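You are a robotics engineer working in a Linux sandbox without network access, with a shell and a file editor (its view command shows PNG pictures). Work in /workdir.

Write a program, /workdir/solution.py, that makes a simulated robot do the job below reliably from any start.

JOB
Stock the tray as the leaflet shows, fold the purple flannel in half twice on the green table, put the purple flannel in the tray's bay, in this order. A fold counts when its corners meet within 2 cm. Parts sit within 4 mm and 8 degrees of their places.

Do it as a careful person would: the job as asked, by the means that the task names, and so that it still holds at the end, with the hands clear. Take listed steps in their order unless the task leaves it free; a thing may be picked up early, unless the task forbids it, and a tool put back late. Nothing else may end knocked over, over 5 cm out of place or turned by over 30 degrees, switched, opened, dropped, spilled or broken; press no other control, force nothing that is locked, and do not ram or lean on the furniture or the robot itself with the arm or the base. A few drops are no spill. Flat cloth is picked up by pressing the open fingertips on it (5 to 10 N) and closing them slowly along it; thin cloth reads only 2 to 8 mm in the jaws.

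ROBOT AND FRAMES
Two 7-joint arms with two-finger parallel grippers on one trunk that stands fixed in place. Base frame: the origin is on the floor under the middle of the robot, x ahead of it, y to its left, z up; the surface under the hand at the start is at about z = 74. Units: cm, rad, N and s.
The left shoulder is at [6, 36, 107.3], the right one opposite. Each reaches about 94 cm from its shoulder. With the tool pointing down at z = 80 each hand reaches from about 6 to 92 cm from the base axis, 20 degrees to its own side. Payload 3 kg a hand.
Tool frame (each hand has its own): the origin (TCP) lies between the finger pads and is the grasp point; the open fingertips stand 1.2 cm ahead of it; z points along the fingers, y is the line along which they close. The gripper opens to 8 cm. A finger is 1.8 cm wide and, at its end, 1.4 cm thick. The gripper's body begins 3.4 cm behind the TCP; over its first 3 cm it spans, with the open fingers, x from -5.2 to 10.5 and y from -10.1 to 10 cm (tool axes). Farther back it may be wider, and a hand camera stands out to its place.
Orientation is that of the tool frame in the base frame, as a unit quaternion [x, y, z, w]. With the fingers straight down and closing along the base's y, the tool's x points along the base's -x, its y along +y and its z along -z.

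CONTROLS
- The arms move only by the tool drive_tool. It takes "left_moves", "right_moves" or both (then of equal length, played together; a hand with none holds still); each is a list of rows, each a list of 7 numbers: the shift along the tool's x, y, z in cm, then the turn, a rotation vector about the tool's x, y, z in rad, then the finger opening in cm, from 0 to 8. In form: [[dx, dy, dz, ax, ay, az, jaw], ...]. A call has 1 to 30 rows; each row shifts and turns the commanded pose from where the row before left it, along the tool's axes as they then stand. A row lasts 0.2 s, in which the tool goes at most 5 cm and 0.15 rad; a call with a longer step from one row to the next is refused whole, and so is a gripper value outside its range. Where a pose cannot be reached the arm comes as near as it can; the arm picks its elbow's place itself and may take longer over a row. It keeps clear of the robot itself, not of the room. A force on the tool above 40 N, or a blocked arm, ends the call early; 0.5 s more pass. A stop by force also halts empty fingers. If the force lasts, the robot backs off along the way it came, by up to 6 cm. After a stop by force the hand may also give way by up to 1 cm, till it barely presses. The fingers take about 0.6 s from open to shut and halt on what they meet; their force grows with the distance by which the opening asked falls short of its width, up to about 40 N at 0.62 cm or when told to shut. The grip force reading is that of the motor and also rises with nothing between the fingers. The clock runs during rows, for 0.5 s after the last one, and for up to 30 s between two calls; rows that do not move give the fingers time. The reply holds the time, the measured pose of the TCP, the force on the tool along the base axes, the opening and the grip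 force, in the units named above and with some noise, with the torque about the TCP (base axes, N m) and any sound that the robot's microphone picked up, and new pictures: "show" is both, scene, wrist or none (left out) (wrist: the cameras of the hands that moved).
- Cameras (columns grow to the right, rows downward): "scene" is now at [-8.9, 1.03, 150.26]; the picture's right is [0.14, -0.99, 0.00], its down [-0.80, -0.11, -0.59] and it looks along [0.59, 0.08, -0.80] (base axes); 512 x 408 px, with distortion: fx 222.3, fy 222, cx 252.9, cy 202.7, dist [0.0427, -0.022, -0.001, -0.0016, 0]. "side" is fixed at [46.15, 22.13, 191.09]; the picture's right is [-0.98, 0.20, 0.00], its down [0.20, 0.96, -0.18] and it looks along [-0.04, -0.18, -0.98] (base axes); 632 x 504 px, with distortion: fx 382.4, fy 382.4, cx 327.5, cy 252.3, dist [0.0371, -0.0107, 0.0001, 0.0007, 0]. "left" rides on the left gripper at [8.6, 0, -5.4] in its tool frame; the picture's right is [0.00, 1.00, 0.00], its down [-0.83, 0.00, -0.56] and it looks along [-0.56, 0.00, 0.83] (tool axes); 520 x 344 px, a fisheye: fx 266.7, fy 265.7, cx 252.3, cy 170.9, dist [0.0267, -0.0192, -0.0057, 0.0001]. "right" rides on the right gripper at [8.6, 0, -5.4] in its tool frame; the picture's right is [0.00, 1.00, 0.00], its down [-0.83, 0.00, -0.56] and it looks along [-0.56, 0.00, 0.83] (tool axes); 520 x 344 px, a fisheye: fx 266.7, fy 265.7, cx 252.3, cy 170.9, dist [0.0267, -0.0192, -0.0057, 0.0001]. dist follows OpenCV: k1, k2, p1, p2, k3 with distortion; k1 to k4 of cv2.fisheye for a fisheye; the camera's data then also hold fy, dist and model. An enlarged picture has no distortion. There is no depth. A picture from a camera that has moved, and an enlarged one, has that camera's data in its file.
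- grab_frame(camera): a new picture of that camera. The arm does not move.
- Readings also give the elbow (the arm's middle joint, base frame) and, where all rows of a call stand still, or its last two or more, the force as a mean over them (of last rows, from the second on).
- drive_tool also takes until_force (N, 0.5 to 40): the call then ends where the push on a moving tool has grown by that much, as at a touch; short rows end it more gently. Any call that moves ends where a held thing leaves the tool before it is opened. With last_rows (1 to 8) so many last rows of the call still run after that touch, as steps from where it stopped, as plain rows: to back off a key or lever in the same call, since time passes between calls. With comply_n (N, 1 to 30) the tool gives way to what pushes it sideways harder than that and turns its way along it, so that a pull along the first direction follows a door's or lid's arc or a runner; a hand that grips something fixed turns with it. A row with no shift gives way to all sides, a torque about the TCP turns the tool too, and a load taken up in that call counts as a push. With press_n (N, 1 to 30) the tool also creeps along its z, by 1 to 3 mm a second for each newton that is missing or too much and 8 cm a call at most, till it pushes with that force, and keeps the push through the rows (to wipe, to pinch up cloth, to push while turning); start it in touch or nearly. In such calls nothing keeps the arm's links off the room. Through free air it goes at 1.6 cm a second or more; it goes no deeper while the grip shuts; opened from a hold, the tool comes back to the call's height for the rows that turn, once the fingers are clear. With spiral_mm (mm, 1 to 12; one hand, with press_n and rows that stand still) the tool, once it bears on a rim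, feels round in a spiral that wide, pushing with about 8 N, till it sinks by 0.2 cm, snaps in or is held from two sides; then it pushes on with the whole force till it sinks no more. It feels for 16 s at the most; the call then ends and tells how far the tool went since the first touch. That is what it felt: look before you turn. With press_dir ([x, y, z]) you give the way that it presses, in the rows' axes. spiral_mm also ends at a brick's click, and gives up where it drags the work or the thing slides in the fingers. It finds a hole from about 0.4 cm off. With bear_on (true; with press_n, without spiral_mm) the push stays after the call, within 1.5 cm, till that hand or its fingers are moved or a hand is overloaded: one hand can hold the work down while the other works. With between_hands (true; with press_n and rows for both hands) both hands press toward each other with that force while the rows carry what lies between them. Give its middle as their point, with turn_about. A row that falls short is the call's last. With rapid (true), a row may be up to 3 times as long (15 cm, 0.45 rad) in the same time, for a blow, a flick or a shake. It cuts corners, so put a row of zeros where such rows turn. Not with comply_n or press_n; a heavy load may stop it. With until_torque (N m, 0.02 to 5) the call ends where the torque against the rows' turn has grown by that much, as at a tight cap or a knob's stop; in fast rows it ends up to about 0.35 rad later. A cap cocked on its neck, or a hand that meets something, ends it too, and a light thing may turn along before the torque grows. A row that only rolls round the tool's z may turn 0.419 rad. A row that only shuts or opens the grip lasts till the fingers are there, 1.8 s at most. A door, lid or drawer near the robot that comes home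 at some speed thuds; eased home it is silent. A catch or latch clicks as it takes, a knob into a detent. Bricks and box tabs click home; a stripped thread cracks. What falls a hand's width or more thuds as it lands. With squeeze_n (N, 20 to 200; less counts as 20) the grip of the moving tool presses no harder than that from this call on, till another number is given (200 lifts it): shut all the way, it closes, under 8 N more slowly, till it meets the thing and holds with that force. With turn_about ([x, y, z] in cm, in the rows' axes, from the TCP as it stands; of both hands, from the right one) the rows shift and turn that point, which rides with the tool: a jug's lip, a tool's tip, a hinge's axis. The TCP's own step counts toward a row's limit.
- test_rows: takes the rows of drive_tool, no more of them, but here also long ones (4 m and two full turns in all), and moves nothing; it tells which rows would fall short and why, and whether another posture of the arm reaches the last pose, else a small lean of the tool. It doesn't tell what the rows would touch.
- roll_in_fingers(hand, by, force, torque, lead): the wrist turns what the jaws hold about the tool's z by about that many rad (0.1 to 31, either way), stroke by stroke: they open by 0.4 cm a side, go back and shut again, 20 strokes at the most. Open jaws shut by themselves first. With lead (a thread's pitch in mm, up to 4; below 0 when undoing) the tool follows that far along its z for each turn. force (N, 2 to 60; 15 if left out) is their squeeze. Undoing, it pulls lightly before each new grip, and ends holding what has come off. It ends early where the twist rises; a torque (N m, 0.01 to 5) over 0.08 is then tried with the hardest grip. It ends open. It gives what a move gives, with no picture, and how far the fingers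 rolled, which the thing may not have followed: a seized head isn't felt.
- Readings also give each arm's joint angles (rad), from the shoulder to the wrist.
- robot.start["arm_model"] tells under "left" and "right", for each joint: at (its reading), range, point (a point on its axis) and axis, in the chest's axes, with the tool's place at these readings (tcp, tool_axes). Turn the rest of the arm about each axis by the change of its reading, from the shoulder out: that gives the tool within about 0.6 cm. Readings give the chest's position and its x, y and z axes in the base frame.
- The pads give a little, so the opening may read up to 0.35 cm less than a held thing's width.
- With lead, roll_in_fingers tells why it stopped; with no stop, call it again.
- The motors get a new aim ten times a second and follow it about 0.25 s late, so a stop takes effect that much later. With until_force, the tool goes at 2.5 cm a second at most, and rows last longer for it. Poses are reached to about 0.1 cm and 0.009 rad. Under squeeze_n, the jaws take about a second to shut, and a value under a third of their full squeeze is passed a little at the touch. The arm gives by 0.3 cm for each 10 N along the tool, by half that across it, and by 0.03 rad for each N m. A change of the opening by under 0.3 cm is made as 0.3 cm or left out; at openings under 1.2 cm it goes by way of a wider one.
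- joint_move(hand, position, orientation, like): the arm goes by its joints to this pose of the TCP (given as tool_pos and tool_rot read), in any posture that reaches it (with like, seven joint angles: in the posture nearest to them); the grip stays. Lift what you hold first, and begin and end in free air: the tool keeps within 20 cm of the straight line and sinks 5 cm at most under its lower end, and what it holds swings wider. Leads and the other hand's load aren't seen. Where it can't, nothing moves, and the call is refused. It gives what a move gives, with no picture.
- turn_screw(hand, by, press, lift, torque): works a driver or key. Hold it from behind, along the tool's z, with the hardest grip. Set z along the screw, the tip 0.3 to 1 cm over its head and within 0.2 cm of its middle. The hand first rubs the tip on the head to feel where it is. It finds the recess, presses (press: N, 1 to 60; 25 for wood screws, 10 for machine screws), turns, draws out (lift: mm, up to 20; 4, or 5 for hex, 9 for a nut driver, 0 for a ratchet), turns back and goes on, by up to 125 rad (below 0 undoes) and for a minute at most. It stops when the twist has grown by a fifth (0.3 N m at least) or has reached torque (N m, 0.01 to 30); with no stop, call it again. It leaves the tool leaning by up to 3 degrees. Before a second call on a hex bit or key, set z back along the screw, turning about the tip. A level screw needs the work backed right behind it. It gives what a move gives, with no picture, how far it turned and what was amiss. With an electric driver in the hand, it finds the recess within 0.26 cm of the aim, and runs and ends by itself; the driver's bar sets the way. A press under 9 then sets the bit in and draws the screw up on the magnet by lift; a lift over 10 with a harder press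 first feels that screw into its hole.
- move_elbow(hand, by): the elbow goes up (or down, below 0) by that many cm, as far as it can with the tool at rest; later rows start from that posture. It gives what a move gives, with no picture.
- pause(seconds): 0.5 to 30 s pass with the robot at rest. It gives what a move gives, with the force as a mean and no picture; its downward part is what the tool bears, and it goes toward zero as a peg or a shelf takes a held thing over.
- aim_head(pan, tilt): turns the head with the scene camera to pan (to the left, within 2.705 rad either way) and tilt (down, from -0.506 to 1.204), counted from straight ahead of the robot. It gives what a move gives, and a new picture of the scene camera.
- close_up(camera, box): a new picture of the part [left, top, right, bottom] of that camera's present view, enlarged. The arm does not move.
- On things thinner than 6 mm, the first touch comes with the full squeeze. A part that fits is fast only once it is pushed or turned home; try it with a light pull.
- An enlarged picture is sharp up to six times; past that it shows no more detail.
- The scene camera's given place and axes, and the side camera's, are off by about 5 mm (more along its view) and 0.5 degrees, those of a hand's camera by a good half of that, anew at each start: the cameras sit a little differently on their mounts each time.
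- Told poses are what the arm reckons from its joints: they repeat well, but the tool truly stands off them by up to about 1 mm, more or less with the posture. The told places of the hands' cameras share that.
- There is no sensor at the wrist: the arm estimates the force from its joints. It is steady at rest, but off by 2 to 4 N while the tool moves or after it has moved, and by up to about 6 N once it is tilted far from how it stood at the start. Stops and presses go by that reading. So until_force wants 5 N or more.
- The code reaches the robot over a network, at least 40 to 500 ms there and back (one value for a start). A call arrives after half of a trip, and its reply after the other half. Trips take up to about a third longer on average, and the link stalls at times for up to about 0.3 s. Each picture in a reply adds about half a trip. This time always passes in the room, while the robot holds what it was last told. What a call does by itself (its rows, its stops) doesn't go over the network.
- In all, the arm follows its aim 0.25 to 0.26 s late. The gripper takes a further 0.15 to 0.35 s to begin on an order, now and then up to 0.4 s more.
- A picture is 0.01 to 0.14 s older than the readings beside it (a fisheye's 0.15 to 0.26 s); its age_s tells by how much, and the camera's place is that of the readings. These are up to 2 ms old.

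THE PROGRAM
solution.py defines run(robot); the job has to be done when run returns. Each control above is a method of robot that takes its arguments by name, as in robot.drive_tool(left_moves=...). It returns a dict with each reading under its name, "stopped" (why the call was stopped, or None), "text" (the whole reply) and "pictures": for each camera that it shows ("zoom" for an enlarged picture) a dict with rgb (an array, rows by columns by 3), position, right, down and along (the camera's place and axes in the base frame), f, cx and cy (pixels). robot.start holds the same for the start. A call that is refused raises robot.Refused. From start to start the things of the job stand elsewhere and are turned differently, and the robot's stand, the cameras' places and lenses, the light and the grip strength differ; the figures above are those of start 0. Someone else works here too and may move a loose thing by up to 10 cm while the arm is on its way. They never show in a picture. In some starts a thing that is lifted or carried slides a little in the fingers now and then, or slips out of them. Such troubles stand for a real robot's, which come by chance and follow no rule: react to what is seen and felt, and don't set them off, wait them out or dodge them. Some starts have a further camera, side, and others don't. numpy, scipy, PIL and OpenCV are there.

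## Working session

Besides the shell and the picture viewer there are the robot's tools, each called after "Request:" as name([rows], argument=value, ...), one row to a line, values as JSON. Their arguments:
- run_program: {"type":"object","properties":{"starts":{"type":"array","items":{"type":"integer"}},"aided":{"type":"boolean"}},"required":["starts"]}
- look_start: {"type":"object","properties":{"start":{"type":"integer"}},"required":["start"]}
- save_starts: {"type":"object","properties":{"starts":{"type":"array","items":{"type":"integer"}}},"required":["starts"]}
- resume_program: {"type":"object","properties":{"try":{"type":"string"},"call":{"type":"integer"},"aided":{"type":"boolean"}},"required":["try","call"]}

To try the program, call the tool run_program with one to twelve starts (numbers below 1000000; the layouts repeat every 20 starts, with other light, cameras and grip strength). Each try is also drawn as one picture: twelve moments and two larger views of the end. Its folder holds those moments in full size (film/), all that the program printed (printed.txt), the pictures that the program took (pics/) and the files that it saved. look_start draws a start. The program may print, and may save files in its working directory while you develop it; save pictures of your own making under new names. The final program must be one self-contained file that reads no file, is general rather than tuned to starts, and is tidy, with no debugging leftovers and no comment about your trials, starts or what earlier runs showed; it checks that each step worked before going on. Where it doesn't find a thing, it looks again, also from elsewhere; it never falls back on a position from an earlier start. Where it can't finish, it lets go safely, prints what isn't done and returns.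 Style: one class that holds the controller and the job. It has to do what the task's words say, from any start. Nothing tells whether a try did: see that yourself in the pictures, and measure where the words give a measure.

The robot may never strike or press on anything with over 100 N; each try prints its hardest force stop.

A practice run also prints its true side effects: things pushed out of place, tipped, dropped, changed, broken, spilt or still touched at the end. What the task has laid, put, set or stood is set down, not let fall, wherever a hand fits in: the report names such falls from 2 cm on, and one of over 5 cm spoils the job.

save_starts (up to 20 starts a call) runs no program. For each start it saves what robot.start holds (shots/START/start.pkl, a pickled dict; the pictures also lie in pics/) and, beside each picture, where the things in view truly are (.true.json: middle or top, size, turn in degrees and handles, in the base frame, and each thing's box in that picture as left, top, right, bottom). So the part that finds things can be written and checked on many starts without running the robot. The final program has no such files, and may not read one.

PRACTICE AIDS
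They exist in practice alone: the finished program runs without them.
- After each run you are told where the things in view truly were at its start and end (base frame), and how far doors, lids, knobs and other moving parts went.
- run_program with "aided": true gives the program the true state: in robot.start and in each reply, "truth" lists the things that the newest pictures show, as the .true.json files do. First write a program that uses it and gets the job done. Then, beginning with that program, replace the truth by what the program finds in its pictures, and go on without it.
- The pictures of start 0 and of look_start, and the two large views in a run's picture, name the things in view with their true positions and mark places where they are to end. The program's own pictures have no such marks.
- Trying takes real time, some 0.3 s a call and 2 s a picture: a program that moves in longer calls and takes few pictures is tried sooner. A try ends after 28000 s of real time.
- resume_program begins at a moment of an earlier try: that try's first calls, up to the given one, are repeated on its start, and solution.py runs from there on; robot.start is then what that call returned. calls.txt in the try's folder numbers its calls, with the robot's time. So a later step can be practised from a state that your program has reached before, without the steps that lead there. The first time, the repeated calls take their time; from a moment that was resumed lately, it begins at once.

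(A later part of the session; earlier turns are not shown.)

```bash
cd /workdir; cat src/d_cloth.py
```

```text
    # ------------------------------------------------------------ handling the flannel

    def see_flannel(self, hand):
        """The flannel's whole outline, seen from above by the hand; the head looks for it when it is lost."""
        for attempt in range(6):
            if self.flannel is None:
                self.survey()
                outline = flannel_outline(self.scene)
                self.flannel = self.tray[:2, 3] + (0, -55) if outline is None else outline.middle
            view = self.look_down(hand, at(self.flannel, TABLE), 44 if self.folds else 53, above=5)
            outline = flannel_outline(view)
            cloth(self, view, 'see')  #DBG
            self.flannel = None if outline is None else outline.middle
            if outline is not None and outline.seen.mean() > 0.97 - 0.06 * attempt:
                self.raise_elbow(hand)
                return outline
        raise LookupError('the flannel was not found')

    def holds_flannel(self, *hands):
        return all(self.gap(hand) > 0.12 for hand in hands)

    def stand_by(self):
        """Brings the left hand beside the tray, out of the right one's way, its arm stretched and its elbow up."""
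        if apart(self.tool('left'), WAITING)[0] > 2:
            self.travel('left', WAITING, 8)
        self.raise_elbow('left')

    def hover_over(self, hand, tip, inward, yaw, layers):
        """Brings the open hand over the place of a pinch; returns its view and the outline in it."""
        there = self.travel(hand, raised(pinch_pose(tip, inward, yaw, layers), 9), PINCHES[layers][1])
        view = self.look(hand)
        cloth(self, view, 'hover', centre=tip); log('    joints', hand, self.reading[hand + '_joint angles'])  #DBG
        return view, flannel_outline(view, TABLE + 0.3 * layers ** 0.5) if there else None

    def aim_at_corner(self, hand, corner, yaw):
        """A pinch of the corner as the hand sees it from close by, or None if it isn't there."""
        view, outline = self.hover_over(hand, corner.tip, corner.inward, yaw, 1)
        if outline is None:
            return None
        for near in sorted(outline_corners(outline), key=lambda near: near.flaw):
            if norm(near.tip - corner.tip) < 3 and near.inward @ corner.inward > 0.8:
                return SimpleNamespace(tip=near.tip, inward=near.inward, yaw=yaw, view=view)
        offsets = outline.points - corner.tip
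        offset = offsets[(offsets @ corner.inward + 99 * (~outline.seen | (norm(offsets, axis=1) > 6))).argmin()]
        if norm(offset) < 3.5 and abs(offset @ corner.inward) < 1.5:
            return SimpleNamespace(tip=corner.tip + offset, inward=corner.inward, yaw=yaw, view=view)
        return None

    def room_to_pinch(self, X, opening):
        """Whether nothing but the flannel lies under the hand or between its fingers."""
        obstacles = self.obstacles()
        obstacles = np.vstack([at(obstacles, TABLE + 1)[obstacles[:, 2] < TABLE + 3], obstacles])
        return all(box_distance(box, obstacles).min() > 0.3 for gap in (opening, 1) for box in hand_boxes(X, gap))

    def pinch(self, aims, layers, skim=0.0):
        """Presses the fingers on the flannel's rim and shuts them slowly, the inner one staying where it is.

        With skim they stay that much higher, so as to take only the uppermost layer.
        """
        opening = PINCHES[layers][1]
        poses = {hand: raised(pinch_pose(aim.tip, aim.inward, aim.yaw, layers), skim + FLOOR * self.over_tray(aim.tip))
                 for hand, aim in aims.items()}
        if not (all(self.room_to_pinch(X, opening) for X in poses.values())
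                and self.drive({hand: [(raised(X, 2), opening)] for hand, X in poses.items()}, step=3, rest=2)):
            return False
        if any(flannel_moved(aim.view, self.look(hand), aim.tip) for hand, aim in aims.items()):
            return False
        self.drive({hand: [(X, opening)] for hand, X in poses.items()}, step=0.7)
        log('    press', *[self.reading[hand + '_ft_force'][2] for hand in aims], *['z%.2f' % (self.tool(hand)[2, 3] - TABLE) for hand in aims])  #DBG
        poses = {hand: self.tool(hand) if self.reading[hand + '_ft_force'][2] > 12 else X for hand, X in poses.items()}
        scoop = layers == 4 and not any(self.over_tray(aim.tip) for aim in aims.values())
        self.drive({hand: [(closing_pose(X, aims[hand].inward, layers, part, scoop), opening * (1 - part))
                           for part in np.linspace(0, 1, 9)[1:]] for hand, X in poses.items()}, rest=3)
        log('    pinch', layers, *[self.gap(hand) for hand in aims], *[self.reading[hand + '_ft_force'][2] for hand in aims], *['z%.2f' % (self.tool(hand)[2, 3] - TABLE) for hand in aims])  #DBG
        if self.holds_flannel(*aims):
            return True
        self.release({hand: aim.inward for hand, aim in aims.items()}, opening)
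        return False

    def release(self, inwards, opening, still=1.0, rise=0.0):
        """Cracks the jaws, opens them slowly with the inner finger about still so that the rim unrolls, and lifts."""
        crack = max(self.gap(hand) for hand in inwards) + 0.9
        self.drive({hand: [(self.tool(hand), crack)] * 3 for hand in inwards})
        paths = {}
        for hand, inward in inwards.items():
            steps = [(pose(at(-inward * still * (opening - crack) / 2, rise) * part) @ self.tool(hand),
                      crack + (opening - crack) * part) for part in np.minimum(np.arange(1, 9) / 6, 1)]
            paths[hand] = steps + [(raised(steps[-1][0], 9), opening)]
        self.drive(paths, step=3)

    def drag_target(self, tip, inward):
        """A free place far out from a point of the rim, to which the right hand can draw it, and its worth."""
        lane = max(self.front + 21, 55)
        places = grid(lane + span(6, 3), np.arange(self.right + 8, self.tray_side() - 9)).reshape(-1, 2)
        worth = np.minimum(norm(places - tip, axis=1), 48) * (1.2 - unit(places - tip) @ inward)
        worth -= 100 * (norm(places - SHOULDERS['right'][:2], axis=1) > 76) + 0.8 * abs(places[:, 0] - lane)
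        return places[worth.argmax()], worth.max()

    def tray_side(self):
        """The y of the tray's right side."""
        return apply(self.tray, TRAY_SKIN)[:, 1].min()

    def over_tray(self, xy):
        return bool((abs(apply(inv(self.tray), at(xy, 0))[:2]) < (11, 18)).all())

    def drag_path(self, corner, target):
        """The way of a dragged corner, which starts outward, and the turn of the flannel that trails behind it."""
        bend = np.clip(corner.tip - 9 * corner.inward, (self.front + 9, self.right + 6), (np.inf, self.tray_side() - 9))
        start, tail = corner.tip + 3 * corner.inward, corner.tip + 22 * corner.inward
        path = [(1 - t) ** 2 * start + 2 * t * (1 - t) * bend + t ** 2 * target for t in np.linspace(0, 1, 13)]
        for point in path:
            tail = point + 19 * unit(tail - point)
        return path, wrap(heading(tail - target) - heading(corner.inward))

    def drag(self, corner, target, lift=False, skim=0.0):
        """Draws a corner along the table, which rolls out what is folded under. A lift lets layers fall apart."""
        path, shoulder = self.drag_path(corner, target)[0], SHOULDERS['right'][:2]
        turn = wrap(heading(path[-2] - target) - heading(corner.inward))
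        swing = turn - heading(target - shoulder) + heading(corner.tip - shoulder)
        yaw = heading(corner.tip - shoulder) + MID_ROLL['right'] - np.clip(swing, -90, 90) / 2
        aim = self.aim_at_corner('right', corner, yaw)
        self.dragged = corner
        if aim is None or not self.pinch({'right': aim}, 1, skim):
            return
        start, turn = self.tool('right'), turn - swing + np.clip(swing, -90, 90)
        poses = [within_reach('right', at(point, TABLE + (3 if i < 12 else 2.4)),
                              yaw_and_lean(start)[0] + turn * min(i / 8, 1))
                 for i, point in enumerate([start[:2, 3]] + path[1:])]
        if lift or corner.tip[1] > self.tray_side():
            poses[:9] = map(raised, poses[:1] * 2 + poses[2:9], (8, 36, 33, 28, 23, 18, 13, 8, 4))
        log('  drag', corner.tip, 'flaw %.1f' % corner.flaw, 'to', target, 'turn %.0f' % turn, 'LIFT' * bool(lift), 'SKIM %.1f' % skim if skim else '')  #DBG
        self.move('right', poses, step=2.5)
        inward = self.tool('right')[:2, 1] * np.sign(start[:2, 1] @ aim.inward)
        self.dragged = SimpleNamespace(tip=self.tool('right')[:2, 3] - 3.5 * inward, inward=inward)
        self.flannel = self.tool('right')[:2, 3] + 15 * unit(path[-2] - target)
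        self.release({'right': inward}, 4.5)

    def can_drag(self, corner):
        X = pinch_pose(corner.tip, corner.inward, 45, 1)
        return self.strain('right', X, 4.5, self.obstacles(), 0.5) < np.inf and self.room_to_pinch(X, 4.5)

    def edge_pinches(self, edge, obstacles):
        """For each hand its end of the edge and its yaw there, or None if the two hands don't get at the ends."""
        ends = dict(zip(('right', 'left'), sorted(edge, key=lambda corner: corner.tip[1])))
        across = heading(ends['right'].tip - ends['left'].tip)
        yaws = {'left': across, 'right': across + 180}
        poses = {hand: pinch_pose(end.tip, end.inward, yaws[hand], 1) for hand, end in ends.items()}
        if side_by_side(poses) and all(end.tip[0] > self.front + 1.5 and self.strain(
                hand, poses[hand], 4.5, obstacles, 0.6) < np.inf for hand, end in ends.items()):
            return {hand: (ends[hand], yaws[hand]) for hand in ends}
        return None

    def take_edge(self, pinches, skim):
        """Pinches both ends of an edge; tells whether both hands hold."""
        aims = {}
        for hand, (corner, yaw) in pinches.items():
            aims[hand] = self.aim_at_corner(hand, corner, yaw)
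            if aims[hand] is None:
                return False
        return self.pinch(aims, 1, skim)

    def bringing_drag(self, outline, edges):
        """The corner and the target of the drag after which both hands most surely get at one of the edges."""
        obstacles, best = self.obstacles(), (0.0, None)
        targets = grid(np.arange(max(self.front + 9, 37), max(self.front + 26, 63), 2.5),
                       self.tray_side() - np.arange(8, 18, 3)).reshape(-1, 2)
        for rank, edge in enumerate(edges):
            for corner, target in itertools.product(filter(self.can_drag, edge), targets):
                turn, merit = self.drag_path(corner, target)[1], -0.5 * (corner is edge[1]) - 0.2 * rank
                for error in (-12, 0, 12):
                    X = standing(target, turn + error, 0) @ standing(-corner.tip - 2.6 * corner.inward, 0, 0)
                    moved = [SimpleNamespace(tip=X[:2, :2] @ end.tip + X[:2, 3], inward=X[:2, :2] @ end.inward)
                             for end in edge]
                    x, y, _ = apply(X, at(outline.points, 0)).T
                    merit += (x.min() > self.front - 6 and y.max() < self.tray_side() - 2
                              and self.edge_pinches(moved, obstacles) is not None)
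                merit -= (abs(turn) / 200 + 3 * (unit(target - corner.tip) @ corner.inward > 0.45)
                          + max(20 - norm(target - corner.tip), 0) / 10)
                best = max(best, (merit, (corner, target)), key=lambda option: option[0])
        log('  bring merit %.1f' % best[0])  #DBG
        return best[1]

    def spread_step(self, outline):
        """Folds the flannel if it lies flat, lays it out by an edge if it lies mostly open, and else drags it."""
        corners = outline_corners(outline)
        edges = flannel_edges(outline, corners) if outline.area > 0.45 * SIDE ** 2 else []
        flat = len(edges) == 4 and outline.area > 0.935 * SIDE ** 2
        self.idle = self.idle + 1 if outline.area < self.area + 45 else 0
        smooth, self.laid, self.area = flat or self.laid and outline.area > 0.7 * SIDE ** 2, False, outline.area
        for edge in sorted(edges, key=lambda edge: smooth and edge[0].inward[0] + edge[1].inward[0] < 0):
            pinches = self.edge_pinches(edge, self.obstacles())
            if pinches and ((self.idle + 1) % (8 if flat else 4) or self.brought):
                self.brought = False
                doubled = outline.area < 0.58 * SIDE ** 2 and len(edges) > 1
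                return self.take_edge(pinches, 0.85 * doubled) and self.lay_out(smooth)

        def promise(corner):
            again = norm(corner.tip - self.dragged.tip) < 4
            same_way = abs(corner.inward @ self.dragged.inward) * (self.idle > 0 and not flat)
            sides = sum(end is corner for edge in edges for end in edge)
            return (self.drag_target(corner.tip, corner.inward)[1] / 25 - corner.flaw - 3 * again - 4 * same_way
                    + 2.2 * sides + self.random.random() * (1 + self.idle / 2))

        self.stand_by()
        bringing = None if self.brought or self.idle % 4 == 3 else self.bringing_drag(outline, edges)
        self.brought = bringing is not None
        if self.brought:
            return self.drag(*bringing)
        lift = self.idle % 4 > (1 if outline.area < 0.55 * SIDE ** 2 else 2) and outline.area < 0.7 * SIDE ** 2
        skim = self.random.choice((0.85, 0.85 if outline.area > 0.33 * SIDE ** 2 else 1.8))
        skim *= lift and (self.idle % 4 == 2 or outline.area < 0.58 * SIDE ** 2)
        ranked = sorted(corners + outline_flanks(outline), key=promise, reverse=True)
        for corner in filter(self.can_drag, list(self.random.permutation(corners)) * bool(skim) + ranked):
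            return self.drag(corner, self.drag_target(corner.tip, corner.inward)[0], lift, skim)

    def carry_edge(self, stages, **options):
        """Moves both hands through stages (middle, yaw of the fold, span, turn of the jaws toward the diagonals)."""
        paths = {hand: [(within_reach(hand, middle + at(side * width / 2 * bearing(yaw + 90), 0),
                                      yaw - side * (90 + turn)), 0.0) for middle, yaw, width, turn in stages]
                 for hand, side in (('left', 1), ('right', -1))}
        return self.drive(paths, **options) and self.holds_flannel('left', 'right')

    def lay_out(self, fold):
        """Lifts the flannel by the two held corners, lays it flat away from the robot and, if asked, folds it back."""
        near, y = max(self.front + 5, 37), self.tray_side() - 5 - SIDE / 2
        left, right = self.tool('left')[:3, 3], self.tool('right')[:3, 3]
        middle, yaw, width = (left + right) / 2, heading(left - right) - 90, norm(left - right)
        turn = wrap(yaw - 90 - yaw_and_lean(self.tool('left'))[0])
        fold = bool(fold and turn > 0)
        top = at(np.maximum((middle[:2] + self.flannel) / 2, (near + 3, -np.inf)), TABLE + 32)
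        hang = np.array([near - 6.5, y, TABLE + 32])
        rising = [(middle + 6 * UP, yaw, width, turn)]
        rising += [(middle + 6 * UP + (top - middle - 6 * UP) * t, yaw * (1 - t / 2), SPAN, turn * (1 - t))
                   for t in (0.25, 0.5, 0.75, 1)]
        rising += [(top + (hang - top) * t, yaw * (1 - t) / 2, SPAN, 0) for t in (0.5, 1)]
        obstacles = self.obstacles()
        laying = [(np.array([near + x, y, TABLE + z]), 0, SPAN, 0)
                  for x, z in ((-6.5, 29.7), (-0.5, 27), (3.5, 24.5), (13.5, 15),
                               (19, 10), (22, 7.3), (24.5, 5), (27.5, 3.5))
                  if x < 15 or self.strain('left', within_reach('left', (near + x, y + SPAN / 2, TABLE + z), -90),
                                           0, obstacles, 1) < np.inf]
        arc = [(np.array([near + x, y, TABLE + z]), 0, SPAN, turn) for x, z, turn in
               ((24.5, 7, 0), (20, 9, 10), (15, 8.5, 30), (10, 7, 45)) if near + x < laying[-1][0][0]]
        self.flannel = np.array([near + 12, y])
        if not (self.carry_edge(rising, step=2.5, rest=8) and self.carry_edge(laying + arc * fold, step=1.8, rest=2)):
            return self.abandon('left', 'right')
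        tips = fold and self.lying_corners({'left': (near, y + SIDE / 2), 'right': (near, y - SIDE / 2)})
        if not tips:
            log('  LAY FLAT', fold)  #DBG
            self.laid = self.carry_edge(arc[::-1] * fold + [laying[-1][:3] + (-45,)], step=1.8, rest=2) and not fold
            return self.release({'left': bearing(-135), 'right': bearing(135)}, 4.5)
        self.finish_fold(tips)

    def finish_fold(self, tips):
        """Lays the two held corners on the two that lie at tips."""
        for back, height in ((2, 2.2), (0, 0)):
            across = unit(tips['left'] - tips['right'])
            along = across[::-1] * (1, -1)
            end = at((tips['left'] + tips['right']) / 2 + (2.05 + back) * along + 0.9 * across, TABLE + 2.8 + height)
            if not self.carry_edge([(end, heading(along) + 1, SPAN + 0.7, 45)], step=1.5, rest=2):
                return self.abandon('left', 'right')
            for hand, side in (('left', 1), ('right', -1)) if back else ():
                view = self.look(hand)
                tip = fit_corner(flannel_outline(view), tips[hand], (along, -side * across), (5, 5))
                log('    servo', hand, None if tip is None else tip - tips[hand]); cloth(self, view, 'servo', centre=tips[hand], marks=[] if tip is None else [tip])  #DBG
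                tips[hand] = tips[hand] if tip is None else tip
        log('    end', end, tips)  #DBG
        self.release({'left': unit(along - across), 'right': unit(along + across)}, 5)
        self.folds, self.fold_yaw, self.flannel = 1, heading(along), end[:2] + 4.5 * along
        self.o = None  #DBG

    def lying_corners(self, expected):
        """The two corners on the table, if they lie flat, a side apart and with no strip folded under."""
        tips = {}
        for hand, place in expected.items():
            view = self.look(hand)
            cloth(self, view, 'lying', centre=np.array(place))  #DBG
            outline = flannel_outline(view)
            corners = [corner for corner in (outline_corners(outline) if outline else [])
                       if corner.flaw < 2.8 and norm(corner.tip - place) < 7 and corner.inward[0] > 0.3]
            if not corners:
                return None
            tips[hand] = min(corners, key=lambda corner: corner.flaw).tip
        short = np.mean([tips[hand][0] - place[0] for hand, place in expected.items()])
        log('    short %.1f' % short)  #DBG
        if abs(norm(tips['left'] - tips['right']) - SIDE) < 1.6 and short < 1.3 + 0.3 * self.doubts:
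            return tips
        self.doubts += 1
        return None

    def abandon(self, *hands):
        """Lays what the hands still hold on the table, drawing it out as it sinks, and lets go."""
        log('  ABANDON', [self.gap(hand) for hand in hands])  #DBG
        holding = [hand for hand in hands if self.holds_flannel(hand)]
        for hand in set(hands) - set(holding):
            self.park(hand)
        if holding:
            middle = np.mean([self.tool(hand)[:3, 3] for hand in holding], axis=0)
            end = np.array([self.front + 22, self.tray_side() - (22 if len(holding) > 1 else 8), TABLE + 3])
            if holding == ['right']:
                end[1] = self.right + 20
            self.drive({hand: [(within_reach(hand, self.tool(hand)[:3, 3] + end - middle,
                                             yaw_and_lean(self.tool(hand))[0]), 0.0)] for hand in holding}, step=2)
            self.release({hand: np.zeros(2) for hand in holding}, 4.5)
        self.folds, self.flannel = 0, None

    def second_fold(self, box):
        """Takes the right end of the folded flannel by its middle and lays it on the left end."""
        along, across = box.axes
        if TRUTH: C = np.array(TRUTH['purple flannel']['own_corners']); o = np.argsort(C[:, 1]); a, b = o[2:]; c = (2 * b - a) % 4; d = (2 * a - b) % 4; self.o = np.array([a, b, c, d] if C[b, 2] - C[a, 2] + C[c, 2] - C[d, 2] > 0 else [b, a, d, c])  #DBG
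        first, last = (box.middle - box.size[0] / 2 * along + side * box.size[1] / 2 * across for side in (-1, 1))
        yaw = heading(along)
        view, outline = self.hover_over('right', first + SIDE / 4 * along, across, yaw, 2)
        first = fit_corner(outline, first, (along, across), (12, 6))
        if first is None:
            return
        aim = SimpleNamespace(tip=first + SIDE / 4 * along, inward=across, yaw=yaw, view=view)
        if not self.pinch({'right': aim}, 2):
            return
        start = self.tool('right')[:2, 3]
        end = last + (SIDE / 4 + 0.05) * along - 3.5 * across
        poses = [hand_pose(at(start + (end - start) * (1 - np.cos(np.pi * t)) / 2,
                              TABLE + 2.3 + 1.5 * t + 7 * np.sin(np.pi * t)), yaw, (7 - 26 * t) * across)
                 for t in np.linspace(0, 1, 13)[1:]]
        if self.move('right', poses[:-1], step=2, rest=2):
            view = self.look('right')
            found = fit_corner(flannel_outline(view, TABLE + 0.4), last, (along, -across), (8, 5))
            log('    servo', None if found is None else found - last); cloth(self, view, 'servo2', centre=last, marks=[] if found is None else [found])  #DBG
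            shift = np.zeros(2) if found is None else found - last
            if self.move('right', [pose(at(shift, 0)) @ poses[-1]], step=1.5, rest=2):
                self.folds, self.flannel = 2, box.middle + SIDE / 4 * across
                log('    end', self.tool('right')[:3, 3], 'first', first, 'last', last + shift)  #DBG
        self.release({'right': -across}, 6, rise=1.0)

    def wipe_to(self, box, place):
        """Presses the right hand's open fingertips on the packet and slides and turns it along the table."""
        self.stand_by()
        turn = wrap(heading(place[:, 0]) - heading(box.axes[0]))
        yaw = heading(box.middle - SHOULDERS['right'][:2]) + MID_ROLL['right'] - turn / 2
        X = hand_pose(at(box.middle, TABLE + 3.2), yaw)
        if self.travel('right', raised(X, 5), 6):
            base = self.reading['right_ft_force'][2]  #DBG
            self.move('right', [X], step=1.5, until_force=8)
            self.move('right', [self.tool('right')], rest=6, press_n=6)
            z = min(self.tool('right')[2, 3], TABLE + 3)
            log('  WIPE z%.2f' % (self.tool('right')[2, 3] - TABLE), base, self.reading['right_ft_force'], 'turn %.0f' % turn, place[:2, 3])  #DBG
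            self.move('right', [hand_pose(at(box.middle + (place[:2, 3] - box.middle) * t, z), yaw + turn * t)
                                for t in np.linspace(0, 1, 7)], step=1, rest=2)
            log('    wiped', self.reading['right_ft_force'])  #DBG
            self.fold_yaw, self.flannel = heading(place[:, 0]), place[:2, 3]
        self.move('right', [raised(self.tool('right'), 9)])

    def put_in_bay(self, box):
        """Takes the packet by the middle of its last crease, draws it over the wall and lays it in the bay."""
        along, across = box.axes
        tip = box.middle - box.size[1] / 2 * across
        self.park('right')
        self.sight_tray(self.look_down('left', self.tray[:3, 3], 32))
        view, outline = self.hover_over('left', tip, across, 0, 4)
        offset = outline and side_offset(outline, tip - 6 * along, along, across, 12, 2.2)
        log('    crease', offset)  #DBG
        if offset is None or not self.pinch(
                {'left': SimpleNamespace(tip=tip + offset * across, inward=across, view=view, yaw=0)}, 4):
            return
        start = self.tool('left')
        x, y, _ = apply(inv(self.tray), start[:3, 3])
        rise = np.clip(-10.3 - y, -5, 2)
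        poses = [within_reach('left', apply(self.tray, place), heading(self.tray[:, 0]), -lean * self.tray[:2, 1])
                 for *place, lean in ((x, y + rise / 2, 7, 6), (0, y + rise, 12, 0), (0, -10.3, 12, 0),
                                      (0, -7.3, 8, 0), (0, -4.8, 5, 0))]
        self.layers('shut')  #DBG
        if self.move('left', [raised(start, 1)] + poses, step=1.3, rest=2):
            self.layers('down')  #DBG
            self.fold_yaw, self.flannel = heading(-self.tray[:, 0]), apply(self.tray, at(BAY, 0))[:2]
            return self.release({'left': -self.tray[:2, 1]}, 6.5, still=0.3, rise=1.2)
        self.abandon('left')
        self.folds = 2

    def beyond_bay(self, outline):
        """How far the outline stands out over the bay's walls."""
        return abs(apply(inv(self.tray), at(outline.points, 0))[:, :2] - BAY).max() - 10.2

    def store_step(self, box):
        """Brings the packet beside the bay, with its last crease toward it, and from there into it."""
        beside = self.tray @ standing((0, -35.5), 180, 0)
        far, angle = apart(standing(box.middle, heading(box.axes[0])), beside)
        if far < 1.8 and angle < 8 or self.over_tray(box.middle + 6 * self.tray[:2, 1]):
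            self.carries += 1
            self.put_in_bay(box)
        else:
            self.wipe_to(box, beside)

    def stroke(self, place, shift):
        """Draws the left hand's shut fingertips lightly over the packet, which takes the upper layers along."""
        X = hand_pose(at(place - shift / 2, PACKET_TOP + 0.75), heading(self.tray[:, 0]) - 25)
        log('  STROKE', shift.round(1).tolist())  #DBG
        if self.travel('left', raised(X, 4), 0) and self.move('left', [X], step=1, rest=2):
            log('    press', self.reading['left_ft_force'])  #DBG
            self.move('left', [pose(at(shift, 0)) @ X], step=0.5, rest=2)
        self.move('left', [raised(self.tool('left'), 8)], step=2)

    def square_up(self, box):
        """Strokes the upper layers, which carrying draws back, over the lowest; tells whether the corners meet."""
        along, across = box.axes
        corner, aim = box.middle + SIDE / 4 * (across - along), None
        post = within_reach('left', at(corner + 1.4 * along, TABLE + 14.2), heading(-along))
        for strokes in range(STROKES + 1):
            self.travel('left', post, 0)
            view = self.look('left')
            corners = packet_corners(view, heading(along))
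            self.layers('mid', view); log('    est', corners and (apply(inv(self.tray), at(corners[0], 0))[:2], corners[1] - corners[0]))  #DBG
            if corners is None:
                return False
            top, low = corners
            aim = low + 0.35 * across if aim is None else aim
            error = box.axes @ (aim - top) * (0 if strokes else 0.7, 1)
            if norm(error) < 0.45 or strokes == STROKES:
                return norm(error) < 1.3
            self.stroke(aim + 5.5 * along - 5.85 * across, (error / 0.9 + 0.35 * unit(error)) @ box.axes)

    def fold_and_store(self):
        """Looks at the flannel and takes the next step that its state calls for, until it lies folded in the bay."""
        self.survey()
        self.spoil = SPOIL[int(self.scene.rgb.sum()) % len(SPOIL)]  #DBG
        self.calibrate_hand('right', (-3, -9, DECK), ((55, 22, 0), (20, 24, 0), (90, 32, 0), (60, 36, -12)))
        for _ in range(ROUNDS):
            hand = 'left' if self.folds == 2 and apart(self.tool('right'), PARKED['right'])[0] < 2 else 'right'
            if hand == 'right':
                self.stand_by()
            outline = self.see_flannel(hand)
            box, beyond = flannel_box(outline, self.fold_yaw), self.beyond_bay(outline)
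            log('state', self.folds, 't', self.reading['t'], 'area %.0f' % outline.area, box.size, 'fill %.2f' % box.fill, 'beyond %.1f' % beyond, apply(inv(self.tray), at(box.middle, 0))[:2], '%.0f' % heading(box.axes[0]))  #DBG
            slack = 2.7 if self.carries else 1.1
            if self.folds and (abs(box.size - (SIDE / 2 + 0.4, SIDE / self.folds + 0.9)).max() > slack
                               or 1 - box.fill > 0.065 * slack):
                self.folds, self.idle, self.carries = 0, 1, 0
            if self.folds and self.folds == self.spoil: log('SPOIL', self.folds); self.folds, self.idle, self.spoil = 0, 1, 0  #DBG
            if self.folds == 0:
                self.spread_step(outline)
            elif self.folds == 1:
                self.second_fold(box)
            elif beyond > min(0.4 + 0.5 * self.carries, 2.5):
                self.store_step(box)
            elif self.square_up(box):
                return True
            else:
                self.folds, self.idle, self.carries = 0, 1, 0
        return False
```

```bash
cd /workdir; for s in 167 170 174 176; do echo == $s; grep -E "~|TRIAL" runs/044_start$s/log.txt | cut -c1-200; done 2>&1 | head -220
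```

```text
== 167
  ~shut G0.91 [[6.87, -43.08, 0.3], [6.97, -43.48, 0.7], [6.76, -43.98, 2.3], [6.57, -43.17, 2.6]] gap 1.27
  ~up G2.60 [[6.17, -31.97, 0.3], [6.06, -32.67, 0.3], [6.04, -34.57, 0.7], [6.05, -34.47, 1.9]] gap 1.24
  ~hang G4.20 [[6.18, -30.27, 6.0], [6.16, -32.27, 6.1], [6.15, -34.17, 6.2], [6.15, -34.47, 7.8]] gap 1.24
TRIAL F -14.61 1.19 0.7 15 1.3
  ~pre G4.41 [[5.83, -13.47, 3.9], [6.01, -15.77, 4.1], [5.99, -17.67, 4.2], [6.09, -17.87, 6.0]] gap 1.22
  ~down G4.50 [[6.15, -10.47, 0.9], [6.34, -11.97, 0.8], [6.31, -14.97, 1.6], [6.52, -14.37, 4.1]] gap 1.22
TRIAL F -16.77 0.81 1.06 0 1.3
  ~down G2.55 [[6.02, -14.07, 0.9], [5.91, -15.47, 1.9], [6.5, -16.57, 3.6], [6.81, -15.08, 4.4]] gap 1.22
TRIAL F -15.53 0.98 0.86 15 1.3
  ~down G3.71 [[6.13, -13.17, 0.9], [5.81, -15.67, 1.1], [6.4, -16.87, 2.8], [6.71, -15.17, 3.7]] gap 1.2
TRIAL F -14.95 0.95 0.73 0 1.3
  ~down G4.20 [[6.04, -11.77, 0.9], [5.73, -12.87, 0.9], [5.9, -15.97, 1.7], [6.51, -14.97, 3.8]] gap 1.2
TRIAL W 11.88 -13.62 -5.65
  ~down G1.73 [[6.42, -14.47, 0.9], [6.21, -14.97, 1.4], [6.1, -16.17, 2.7], [6.51, -14.87, 3.1]] gap 1.2
TRIAL F -15.99 0.77 0.82 0 1.3
  ~down G4.00 [[6.12, -13.67, 0.9], [5.82, -14.47, 0.9], [5.99, -17.67, 3.5], [6.5, -16.17, 4.1]] gap 1.2
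TRIAL F -15.56 1.14 1.14 -15 3.0
  ~down G2.80 [[6.25, -10.47, 0.9], [5.74, -11.57, 1.2], [6.23, -13.27, 2.9], [6.54, -11.77, 4.2]] gap 1.2
TRIAL F -16.74 1.47 1.17 15 3.0
  ~down G1.77 [[6.24, -11.87, 0.9], [5.83, -12.67, 1.5], [6.72, -13.57, 3.6], [6.84, -11.88, 4.2]] gap 1.18
TRIAL F -15.94 1.1 1.1 15 3.0
  ~pre G3.50 [[6.01, -15.67, 2.9], [5.6, -16.57, 3.2], [5.78, -18.77, 3.0], [5.88, -19.17, 5.3]] gap 1.17
  ~down G1.50 [[5.82, -14.47, 0.9], [5.61, -14.87, 1.4], [6.51, -15.47, 2.7], [6.62, -13.97, 2.9]] gap 1.17
TRIAL F -15.63 1.27 0.84 0 3.0
  ~down G4.11 [[5.84, -11.37, 0.9], [5.53, -12.36, 0.9], [6.11, -15.47, 1.8], [6.62, -14.17, 4.0]] gap 1.18
TRIAL W 11.31 -14.74 -5.56
  ~down G1.94 [[6.52, -14.47, 0.9], [6.11, -15.07, 1.3], [6.1, -16.37, 2.5], [6.31, -15.07, 3.0]] gap 1.18
TRIAL W 10.28 -12.19 -5.8
  ~down G1.61 [[6.31, -14.87, 0.9], [5.91, -15.47, 1.3], [6.5, -16.47, 2.6], [6.61, -15.07, 3.0]] gap 1.18
TRIAL W 13.21 -12.02 -4.69
  ~pre G2.81 [[5.43, -13.06, 0.9], [5.22, -13.56, 0.9], [5.11, -15.66, 0.9], [5.6, -15.87, 2.8]] gap 1.18
  ~down G2.04 [[5.43, -13.06, 0.9], [5.02, -13.96, 1.9], [5.81, -15.07, 3.3], [6.52, -14.07, 4.1]] gap 1.17
TRIAL W 9.21 -12.47 -5.44
  ~down G1.51 [[6.22, -14.37, 0.9], [5.91, -14.97, 1.4], [6.4, -15.87, 2.6], [6.62, -14.57, 2.9]] gap 1.17
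TRIAL F -16.48 1.75 0.94 -15 1.3
  ~down G1.61 [[5.24, -12.06, 0.9], [4.93, -12.66, 1.3], [6.03, -13.47, 2.5], [6.13, -12.47, 2.8]] gap 1.17
TRIALS 15 136.60000000000002
== 170
  ~shut G0.95 [[8.13, -41.41, 0.3], [7.93, -42.21, 0.7], [8.43, -42.31, 1.8], [8.23, -42.01, 2.9]] gap 1.07
  ~up G2.71 [[7.0, -31.9, 0.3], [6.8, -32.5, 0.4], [7.39, -33.21, 1.1], [7.18, -34.6, 2.4]] gap 1.01
  ~hang G6.75 [[6.13, -27.4, 3.8], [6.12, -29.9, 5.0], [7.2, -31.9, 6.2], [6.89, -34.1, 7.8]] gap 1.01
TRIAL F -15.84 1.03 1.08 0 1.3
  ~pre G6.07 [[6.24, -12.7, 1.8], [6.02, -14.8, 3.0], [7.11, -16.4, 4.2], [7.1, -18.7, 5.8]] gap 1.01
  ~down G1.88 [[5.84, -12.39, 0.9], [5.23, -13.49, 1.1], [6.63, -14.1, 1.4], [7.03, -13.8, 3.5]] gap 1.01
TRIAL F -16.68 1.66 0.92 0 3.0
  ~down G3.41 [[6.03, -14.2, 0.9], [4.82, -14.89, 1.5], [6.73, -13.6, 1.8], [7.44, -12.71, 3.5]] gap 1.01
TRIAL W 13.41 -12.96 -4.73
  ~down G3.25 [[6.82, -15.4, 0.9], [5.42, -15.39, 1.5], [7.13, -14.0, 1.8], [7.74, -13.11, 3.3]] gap 1.01
TRIAL F -15.97 0.84 1.15 0 3.0
  ~down G2.56 [[6.93, -14.0, 0.9], [4.72, -15.29, 1.1], [6.62, -14.7, 1.5], [7.03, -14.2, 3.1]] gap 1.01
TRIAL F -16.4 1.71 1.04 -15 3.0
  ~pre G5.10 [[6.83, -14.0, 1.9], [5.22, -15.49, 2.3], [7.11, -16.6, 4.0], [6.79, -19.1, 5.3]] gap 0.99
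  ~down G3.84 [[6.44, -12.4, 0.9], [5.14, -12.49, 2.4], [7.25, -11.2, 2.2], [8.16, -10.11, 4.1]] gap 0.99
TRIAL F -15.97 1.31 0.88 15 3.0
  ~down G3.47 [[6.73, -14.2, 0.9], [5.21, -16.49, 1.0], [6.92, -15.0, 1.5], [7.53, -13.91, 2.9]] gap 0.99
TRIALS 6 50.200000000000045
== 174
  ~shut G1.52 [[6.53, -42.83, 0.3], [6.13, -43.23, 0.7], [5.93, -44.23, 1.1], [6.63, -43.33, 2.0]] gap 1.39
  ~up G3.79 [[6.49, -30.83, 0.5], [6.08, -32.23, 0.8], [6.68, -32.83, 0.5], [7.27, -34.54, 2.4]] gap 1.36
  ~hang G3.86 [[6.59, -30.63, 6.3], [6.19, -31.93, 6.7], [6.78, -32.43, 6.3], [7.27, -34.44, 8.2]] gap 1.36
TRIAL F -16.07 0.5 1.06 15 3.0
  ~pre G3.72 [[6.76, -16.23, 4.2], [6.26, -17.53, 4.6], [6.55, -18.13, 4.5], [7.14, -19.93, 6.3]] gap 1.33
  ~down G5.20 [[6.88, -12.23, 0.9], [6.46, -16.33, 0.9], [6.66, -17.43, 3.1], [7.36, -16.14, 2.9]] gap 1.33
TRIAL W 11.92 -10.07 -5.48
  ~down G5.40 [[6.8, -8.33, 0.9], [6.79, -10.93, 0.9], [6.87, -13.73, 0.9], [7.58, -12.54, 1.9]] gap 1.3
TRIAL F -16.42 1.69 0.8 0 3.0
  ~down G4.44 [[6.1, -8.43, 0.9], [6.09, -10.23, 0.9], [6.68, -12.83, 0.9], [7.48, -12.34, 1.7]] gap 1.3
TRIAL W 9.49 -14.66 -6.21
  ~pre G1.58 [[6.44, -20.33, 0.3], [6.34, -20.73, 0.7], [6.84, -21.43, 0.7], [7.34, -21.64, 2.5]] gap 1.3
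  ~down G1.24 [[6.57, -14.73, 0.9], [6.57, -14.93, 1.4], [6.86, -15.93, 1.8], [7.47, -14.94, 2.5]] gap 1.3
TRIAL F -15.22 0.61 1.14 15 3.0
  ~pre G2.73 [[6.06, -16.13, 3.4], [6.06, -16.63, 4.0], [6.66, -17.13, 4.2], [7.15, -18.63, 6.2]] gap 1.28
  ~down G1.39 [[6.17, -14.53, 0.9], [6.27, -15.03, 1.4], [6.66, -15.83, 1.9], [7.27, -14.64, 2.6]] gap 1.28
TRIAL F -15.16 1.11 1.17 0 1.3
  ~down G1.61 [[5.78, -12.13, 0.9], [6.08, -12.13, 1.4], [6.78, -13.03, 1.8], [7.38, -11.94, 2.5]] gap 1.28
TRIAL F -15.41 0.85 0.91 -15 3.0
  ~down G2.63 [[5.28, -12.83, 0.9], [5.78, -12.83, 1.3], [7.27, -13.64, 1.4], [7.88, -13.24, 2.2]] gap 1.28
TRIAL W 9.01 -13.28 -4.48
  ~down G1.32 [[6.27, -13.53, 0.9], [6.38, -13.33, 1.4], [6.97, -14.43, 1.8], [7.58, -13.34, 2.5]] gap 1.25
TRIAL F -14.82 1.16 0.74 0 1.3
  ~pre G3.16 [[5.37, -14.93, 2.9], [5.47, -15.43, 3.5], [6.66, -16.13, 3.7], [7.16, -17.53, 5.5]] gap 1.25
  ~down G2.16 [[5.28, -12.83, 0.9], [5.38, -13.43, 1.4], [6.47, -14.63, 1.0], [6.97, -13.93, 2.0]] gap 1.25
TRIAL F -15.02 1.03 1.01 15 3.0
  ~down G1.62 [[5.87, -13.83, 0.9], [5.97, -13.83, 1.4], [6.47, -15.33, 1.5], [7.07, -13.93, 2.5]] gap 1.25
TRIAL F -15.83 0.63 1.02 0 3.0
  ~down G2.97 [[5.47, -13.83, 0.9], [5.57, -15.43, 0.9], [6.46, -16.63, 0.9], [7.16, -15.63, 2.3]] gap 1.25
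TRIAL W 9.33 -11.38 -4.0
  ~down G1.39 [[6.28, -12.73, 0.9], [5.98, -13.03, 1.3], [6.57, -14.03, 1.7], [7.28, -12.84, 2.4]] gap 1.25
TRIAL W 11.47 -15.32 -4.46
  ~pre G1.30 [[6.54, -19.83, 0.8], [6.14, -20.33, 1.1], [6.54, -21.13, 1.0], [7.24, -20.74, 2.7]] gap 1.25
  ~down G1.44 [[6.58, -13.33, 0.9], [6.17, -13.53, 1.3], [6.67, -14.53, 1.7], [7.48, -13.34, 2.5]] gap 1.25
TRIAL F -14.68 1.78 0.87 15 1.3
  ~down G1.39 [[5.18, -12.22, 0.9], [5.28, -12.43, 1.4], [5.67, -13.53, 1.7], [6.48, -12.43, 2.3]] gap 1.25
TRIALS 14 133.30000000000007
== 176
  ~shut G0.92 [[6.77, -42.99, 0.3], [6.17, -43.48, 0.4], [6.97, -43.49, 1.2], [6.07, -43.28, 2.0]] gap 1.29
  ~up G1.72 [[6.71, -33.48, 0.3], [6.21, -34.08, 0.3], [6.81, -34.49, 0.7], [5.7, -34.88, 1.3]] gap 1.22
  ~hang G6.23 [[5.14, -26.78, 4.5], [6.12, -30.18, 5.2], [6.52, -31.18, 5.7], [5.71, -32.98, 6.4]] gap 1.22
TRIAL W 9.26 -10.12 -4.34
  ~pre G0.78 [[7.08, -16.99, 0.9], [6.98, -16.29, 1.4], [7.18, -16.59, 2.0], [6.48, -16.88, 2.5]] gap 1.22
  ~down G1.32 [[6.89, -14.89, 1.2], [6.69, -13.58, 1.5], [6.99, -13.69, 2.0], [6.29, -13.78, 2.6]] gap 1.22
TRIAL W 12.23 -14.01 -4.39
  ~down G1.84 [[6.78, -15.68, 1.3], [6.69, -13.88, 1.4], [6.89, -13.89, 2.0], [6.39, -13.88, 2.6]] gap 1.22
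TRIAL F -15.25 0.66 0.79 15 3.0
  ~down G2.32 [[5.99, -14.28, 0.9], [5.58, -15.88, 1.0], [6.28, -16.58, 1.3], [5.98, -15.88, 2.4]] gap 1.22
TRIAL W 11.84 -12.21 -4.58
  ~pre G1.65 [[6.97, -18.89, 3.6], [6.58, -17.28, 3.6], [7.08, -17.79, 4.1], [6.48, -17.48, 4.7]] gap 1.18
  ~down G2.24 [[6.68, -15.98, 1.3], [6.49, -14.18, 1.4], [6.79, -14.38, 2.0], [6.29, -13.78, 2.6]] gap 1.18
TRIAL F -15.14 1.18 0.97 15 1.3
  ~pre G2.42 [[5.79, -15.18, 0.9], [5.48, -15.78, 2.5], [5.98, -16.38, 3.1], [5.48, -17.58, 4.7]] gap 1.18
  ~down G1.14 [[5.79, -15.28, 0.9], [5.49, -14.78, 1.5], [5.89, -15.38, 2.0], [5.59, -14.28, 2.7]] gap 1.18
TRIAL W 10.36 -10.33 -4.21
  ~down G2.21 [[6.48, -15.78, 1.3], [6.29, -14.28, 1.5], [6.69, -14.38, 2.0], [6.29, -13.58, 2.7]] gap 1.18
TRIAL W 11.96 -14.27 -4.3
  ~pre G1.14 [[6.26, -21.68, 0.4], [5.96, -20.58, 1.5], [6.26, -20.98, 1.9], [5.86, -20.68, 3.3]] gap 1.18
  ~down G2.33 [[6.78, -15.98, 1.3], [6.49, -14.38, 1.4], [6.69, -14.48, 2.0], [6.39, -13.68, 2.7]] gap 1.18
TRIAL F -15.81 0.68 0.98 0 3.0
  ~down G2.60 [[5.99, -14.48, 0.9], [5.38, -16.28, 0.9], [5.88, -17.08, 1.2], [5.78, -16.58, 2.3]] gap 1.18
TRIAL W 9.8 -13.36 -5.08
  ~down G2.41 [[6.38, -16.78, 1.2], [6.29, -15.28, 1.5], [6.69, -15.38, 2.0], [6.59, -14.38, 2.8]] gap 1.18
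TRIAL F -16.28 0.83 1.13 -15 3.0
  ~down G0.90 [[5.79, -14.98, 0.9], [5.39, -15.18, 1.4], [5.78, -15.88, 1.8], [5.59, -15.28, 2.6]] gap 1.18
TRIAL F -15.61 0.82 1.19 0 1.3
  ~down G1.12 [[5.49, -14.48, 0.9], [5.39, -15.28, 1.4], [5.58, -15.58, 1.9], [5.79, -14.48, 2.8]] gap 1.18
TRIAL F -16.26 1.05 0.91 -15 3.0
  ~down G2.42 [[5.59, -14.08, 0.9], [4.88, -15.68, 1.0], [5.28, -16.48, 1.1], [5.78, -15.58, 2.5]] gap 1.18
TRIAL F -14.85 0.77 1.1 15 1.3
  ~pre G3.28 [[4.69, -14.68, 0.9], [4.98, -15.88, 2.0], [5.28, -16.38, 2.8], [5.38, -17.88, 4.7]] gap 1.14
  ~down G1.84 [[4.79, -14.78, 0.9], [5.19, -15.38, 1.3], [5.68, -16.38, 1.5], [5.99, -14.78, 2.6]] gap 1.14
TRIAL W 9.13 -9.82 -4.73
  ~down G2.42 [[6.18, -16.58, 1.2], [5.79, -15.28, 1.5], [6.38, -15.68, 2.0], [6.49, -14.18, 2.7]] gap 1.14
TRIAL F -15.99 1.44 1.16 15 1.3
  ~down G2.44 [[5.29, -15.08, 1.1], [5.79, -14.38, 1.4], [6.09, -14.28, 1.9], [6.1, -12.78, 2.7]] gap 1.14
TRIAL F -16.4 1.69 0.87 0 3.0
  ~down G2.00 [[5.88, -15.58, 0.9], [5.79, -15.08, 1.5], [6.09, -15.08, 2.0], [5.99, -13.58, 2.7]] gap 1.14
TRIAL F -15.14 1.49 0.97 -15 3.0
  ~pre G4.85 [[6.4, -12.38, 0.9], [5.09, -14.98, 1.7], [5.58, -15.78, 2.3], [5.18, -17.08, 4.0]] gap 1.14
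  ~down G1.70 [[6.4, -12.28, 1.0], [5.29, -13.58, 1.2], [5.79, -13.78, 1.7], [5.9, -12.38, 2.6]] gap 1.14
TRIAL F -16.48 0.64 0.91 0 3.0
  ~down G3.30 [[5.88, -15.88, 1.2], [4.97, -18.18, 3.6], [5.77, -19.18, 4.3], [5.78, -17.58, 4.5]] gap 1.14
TRIAL F -16.6 0.68 0.95 15 1.3
  ~down G3.45 [[4.18, -15.97, 0.9], [5.17, -19.28, 2.8], [5.07, -19.18, 3.5], [5.38, -17.48, 4.6]] gap 1.14
TRIAL W 10.24 -11.96 -4.65
  ~down G1.58 [[6.58, -15.88, 1.1], [5.88, -15.68, 1.5], [5.98, -15.88, 2.1], [6.09, -14.38, 2.8]] gap 1.1
TRIALS 20 157.0
```

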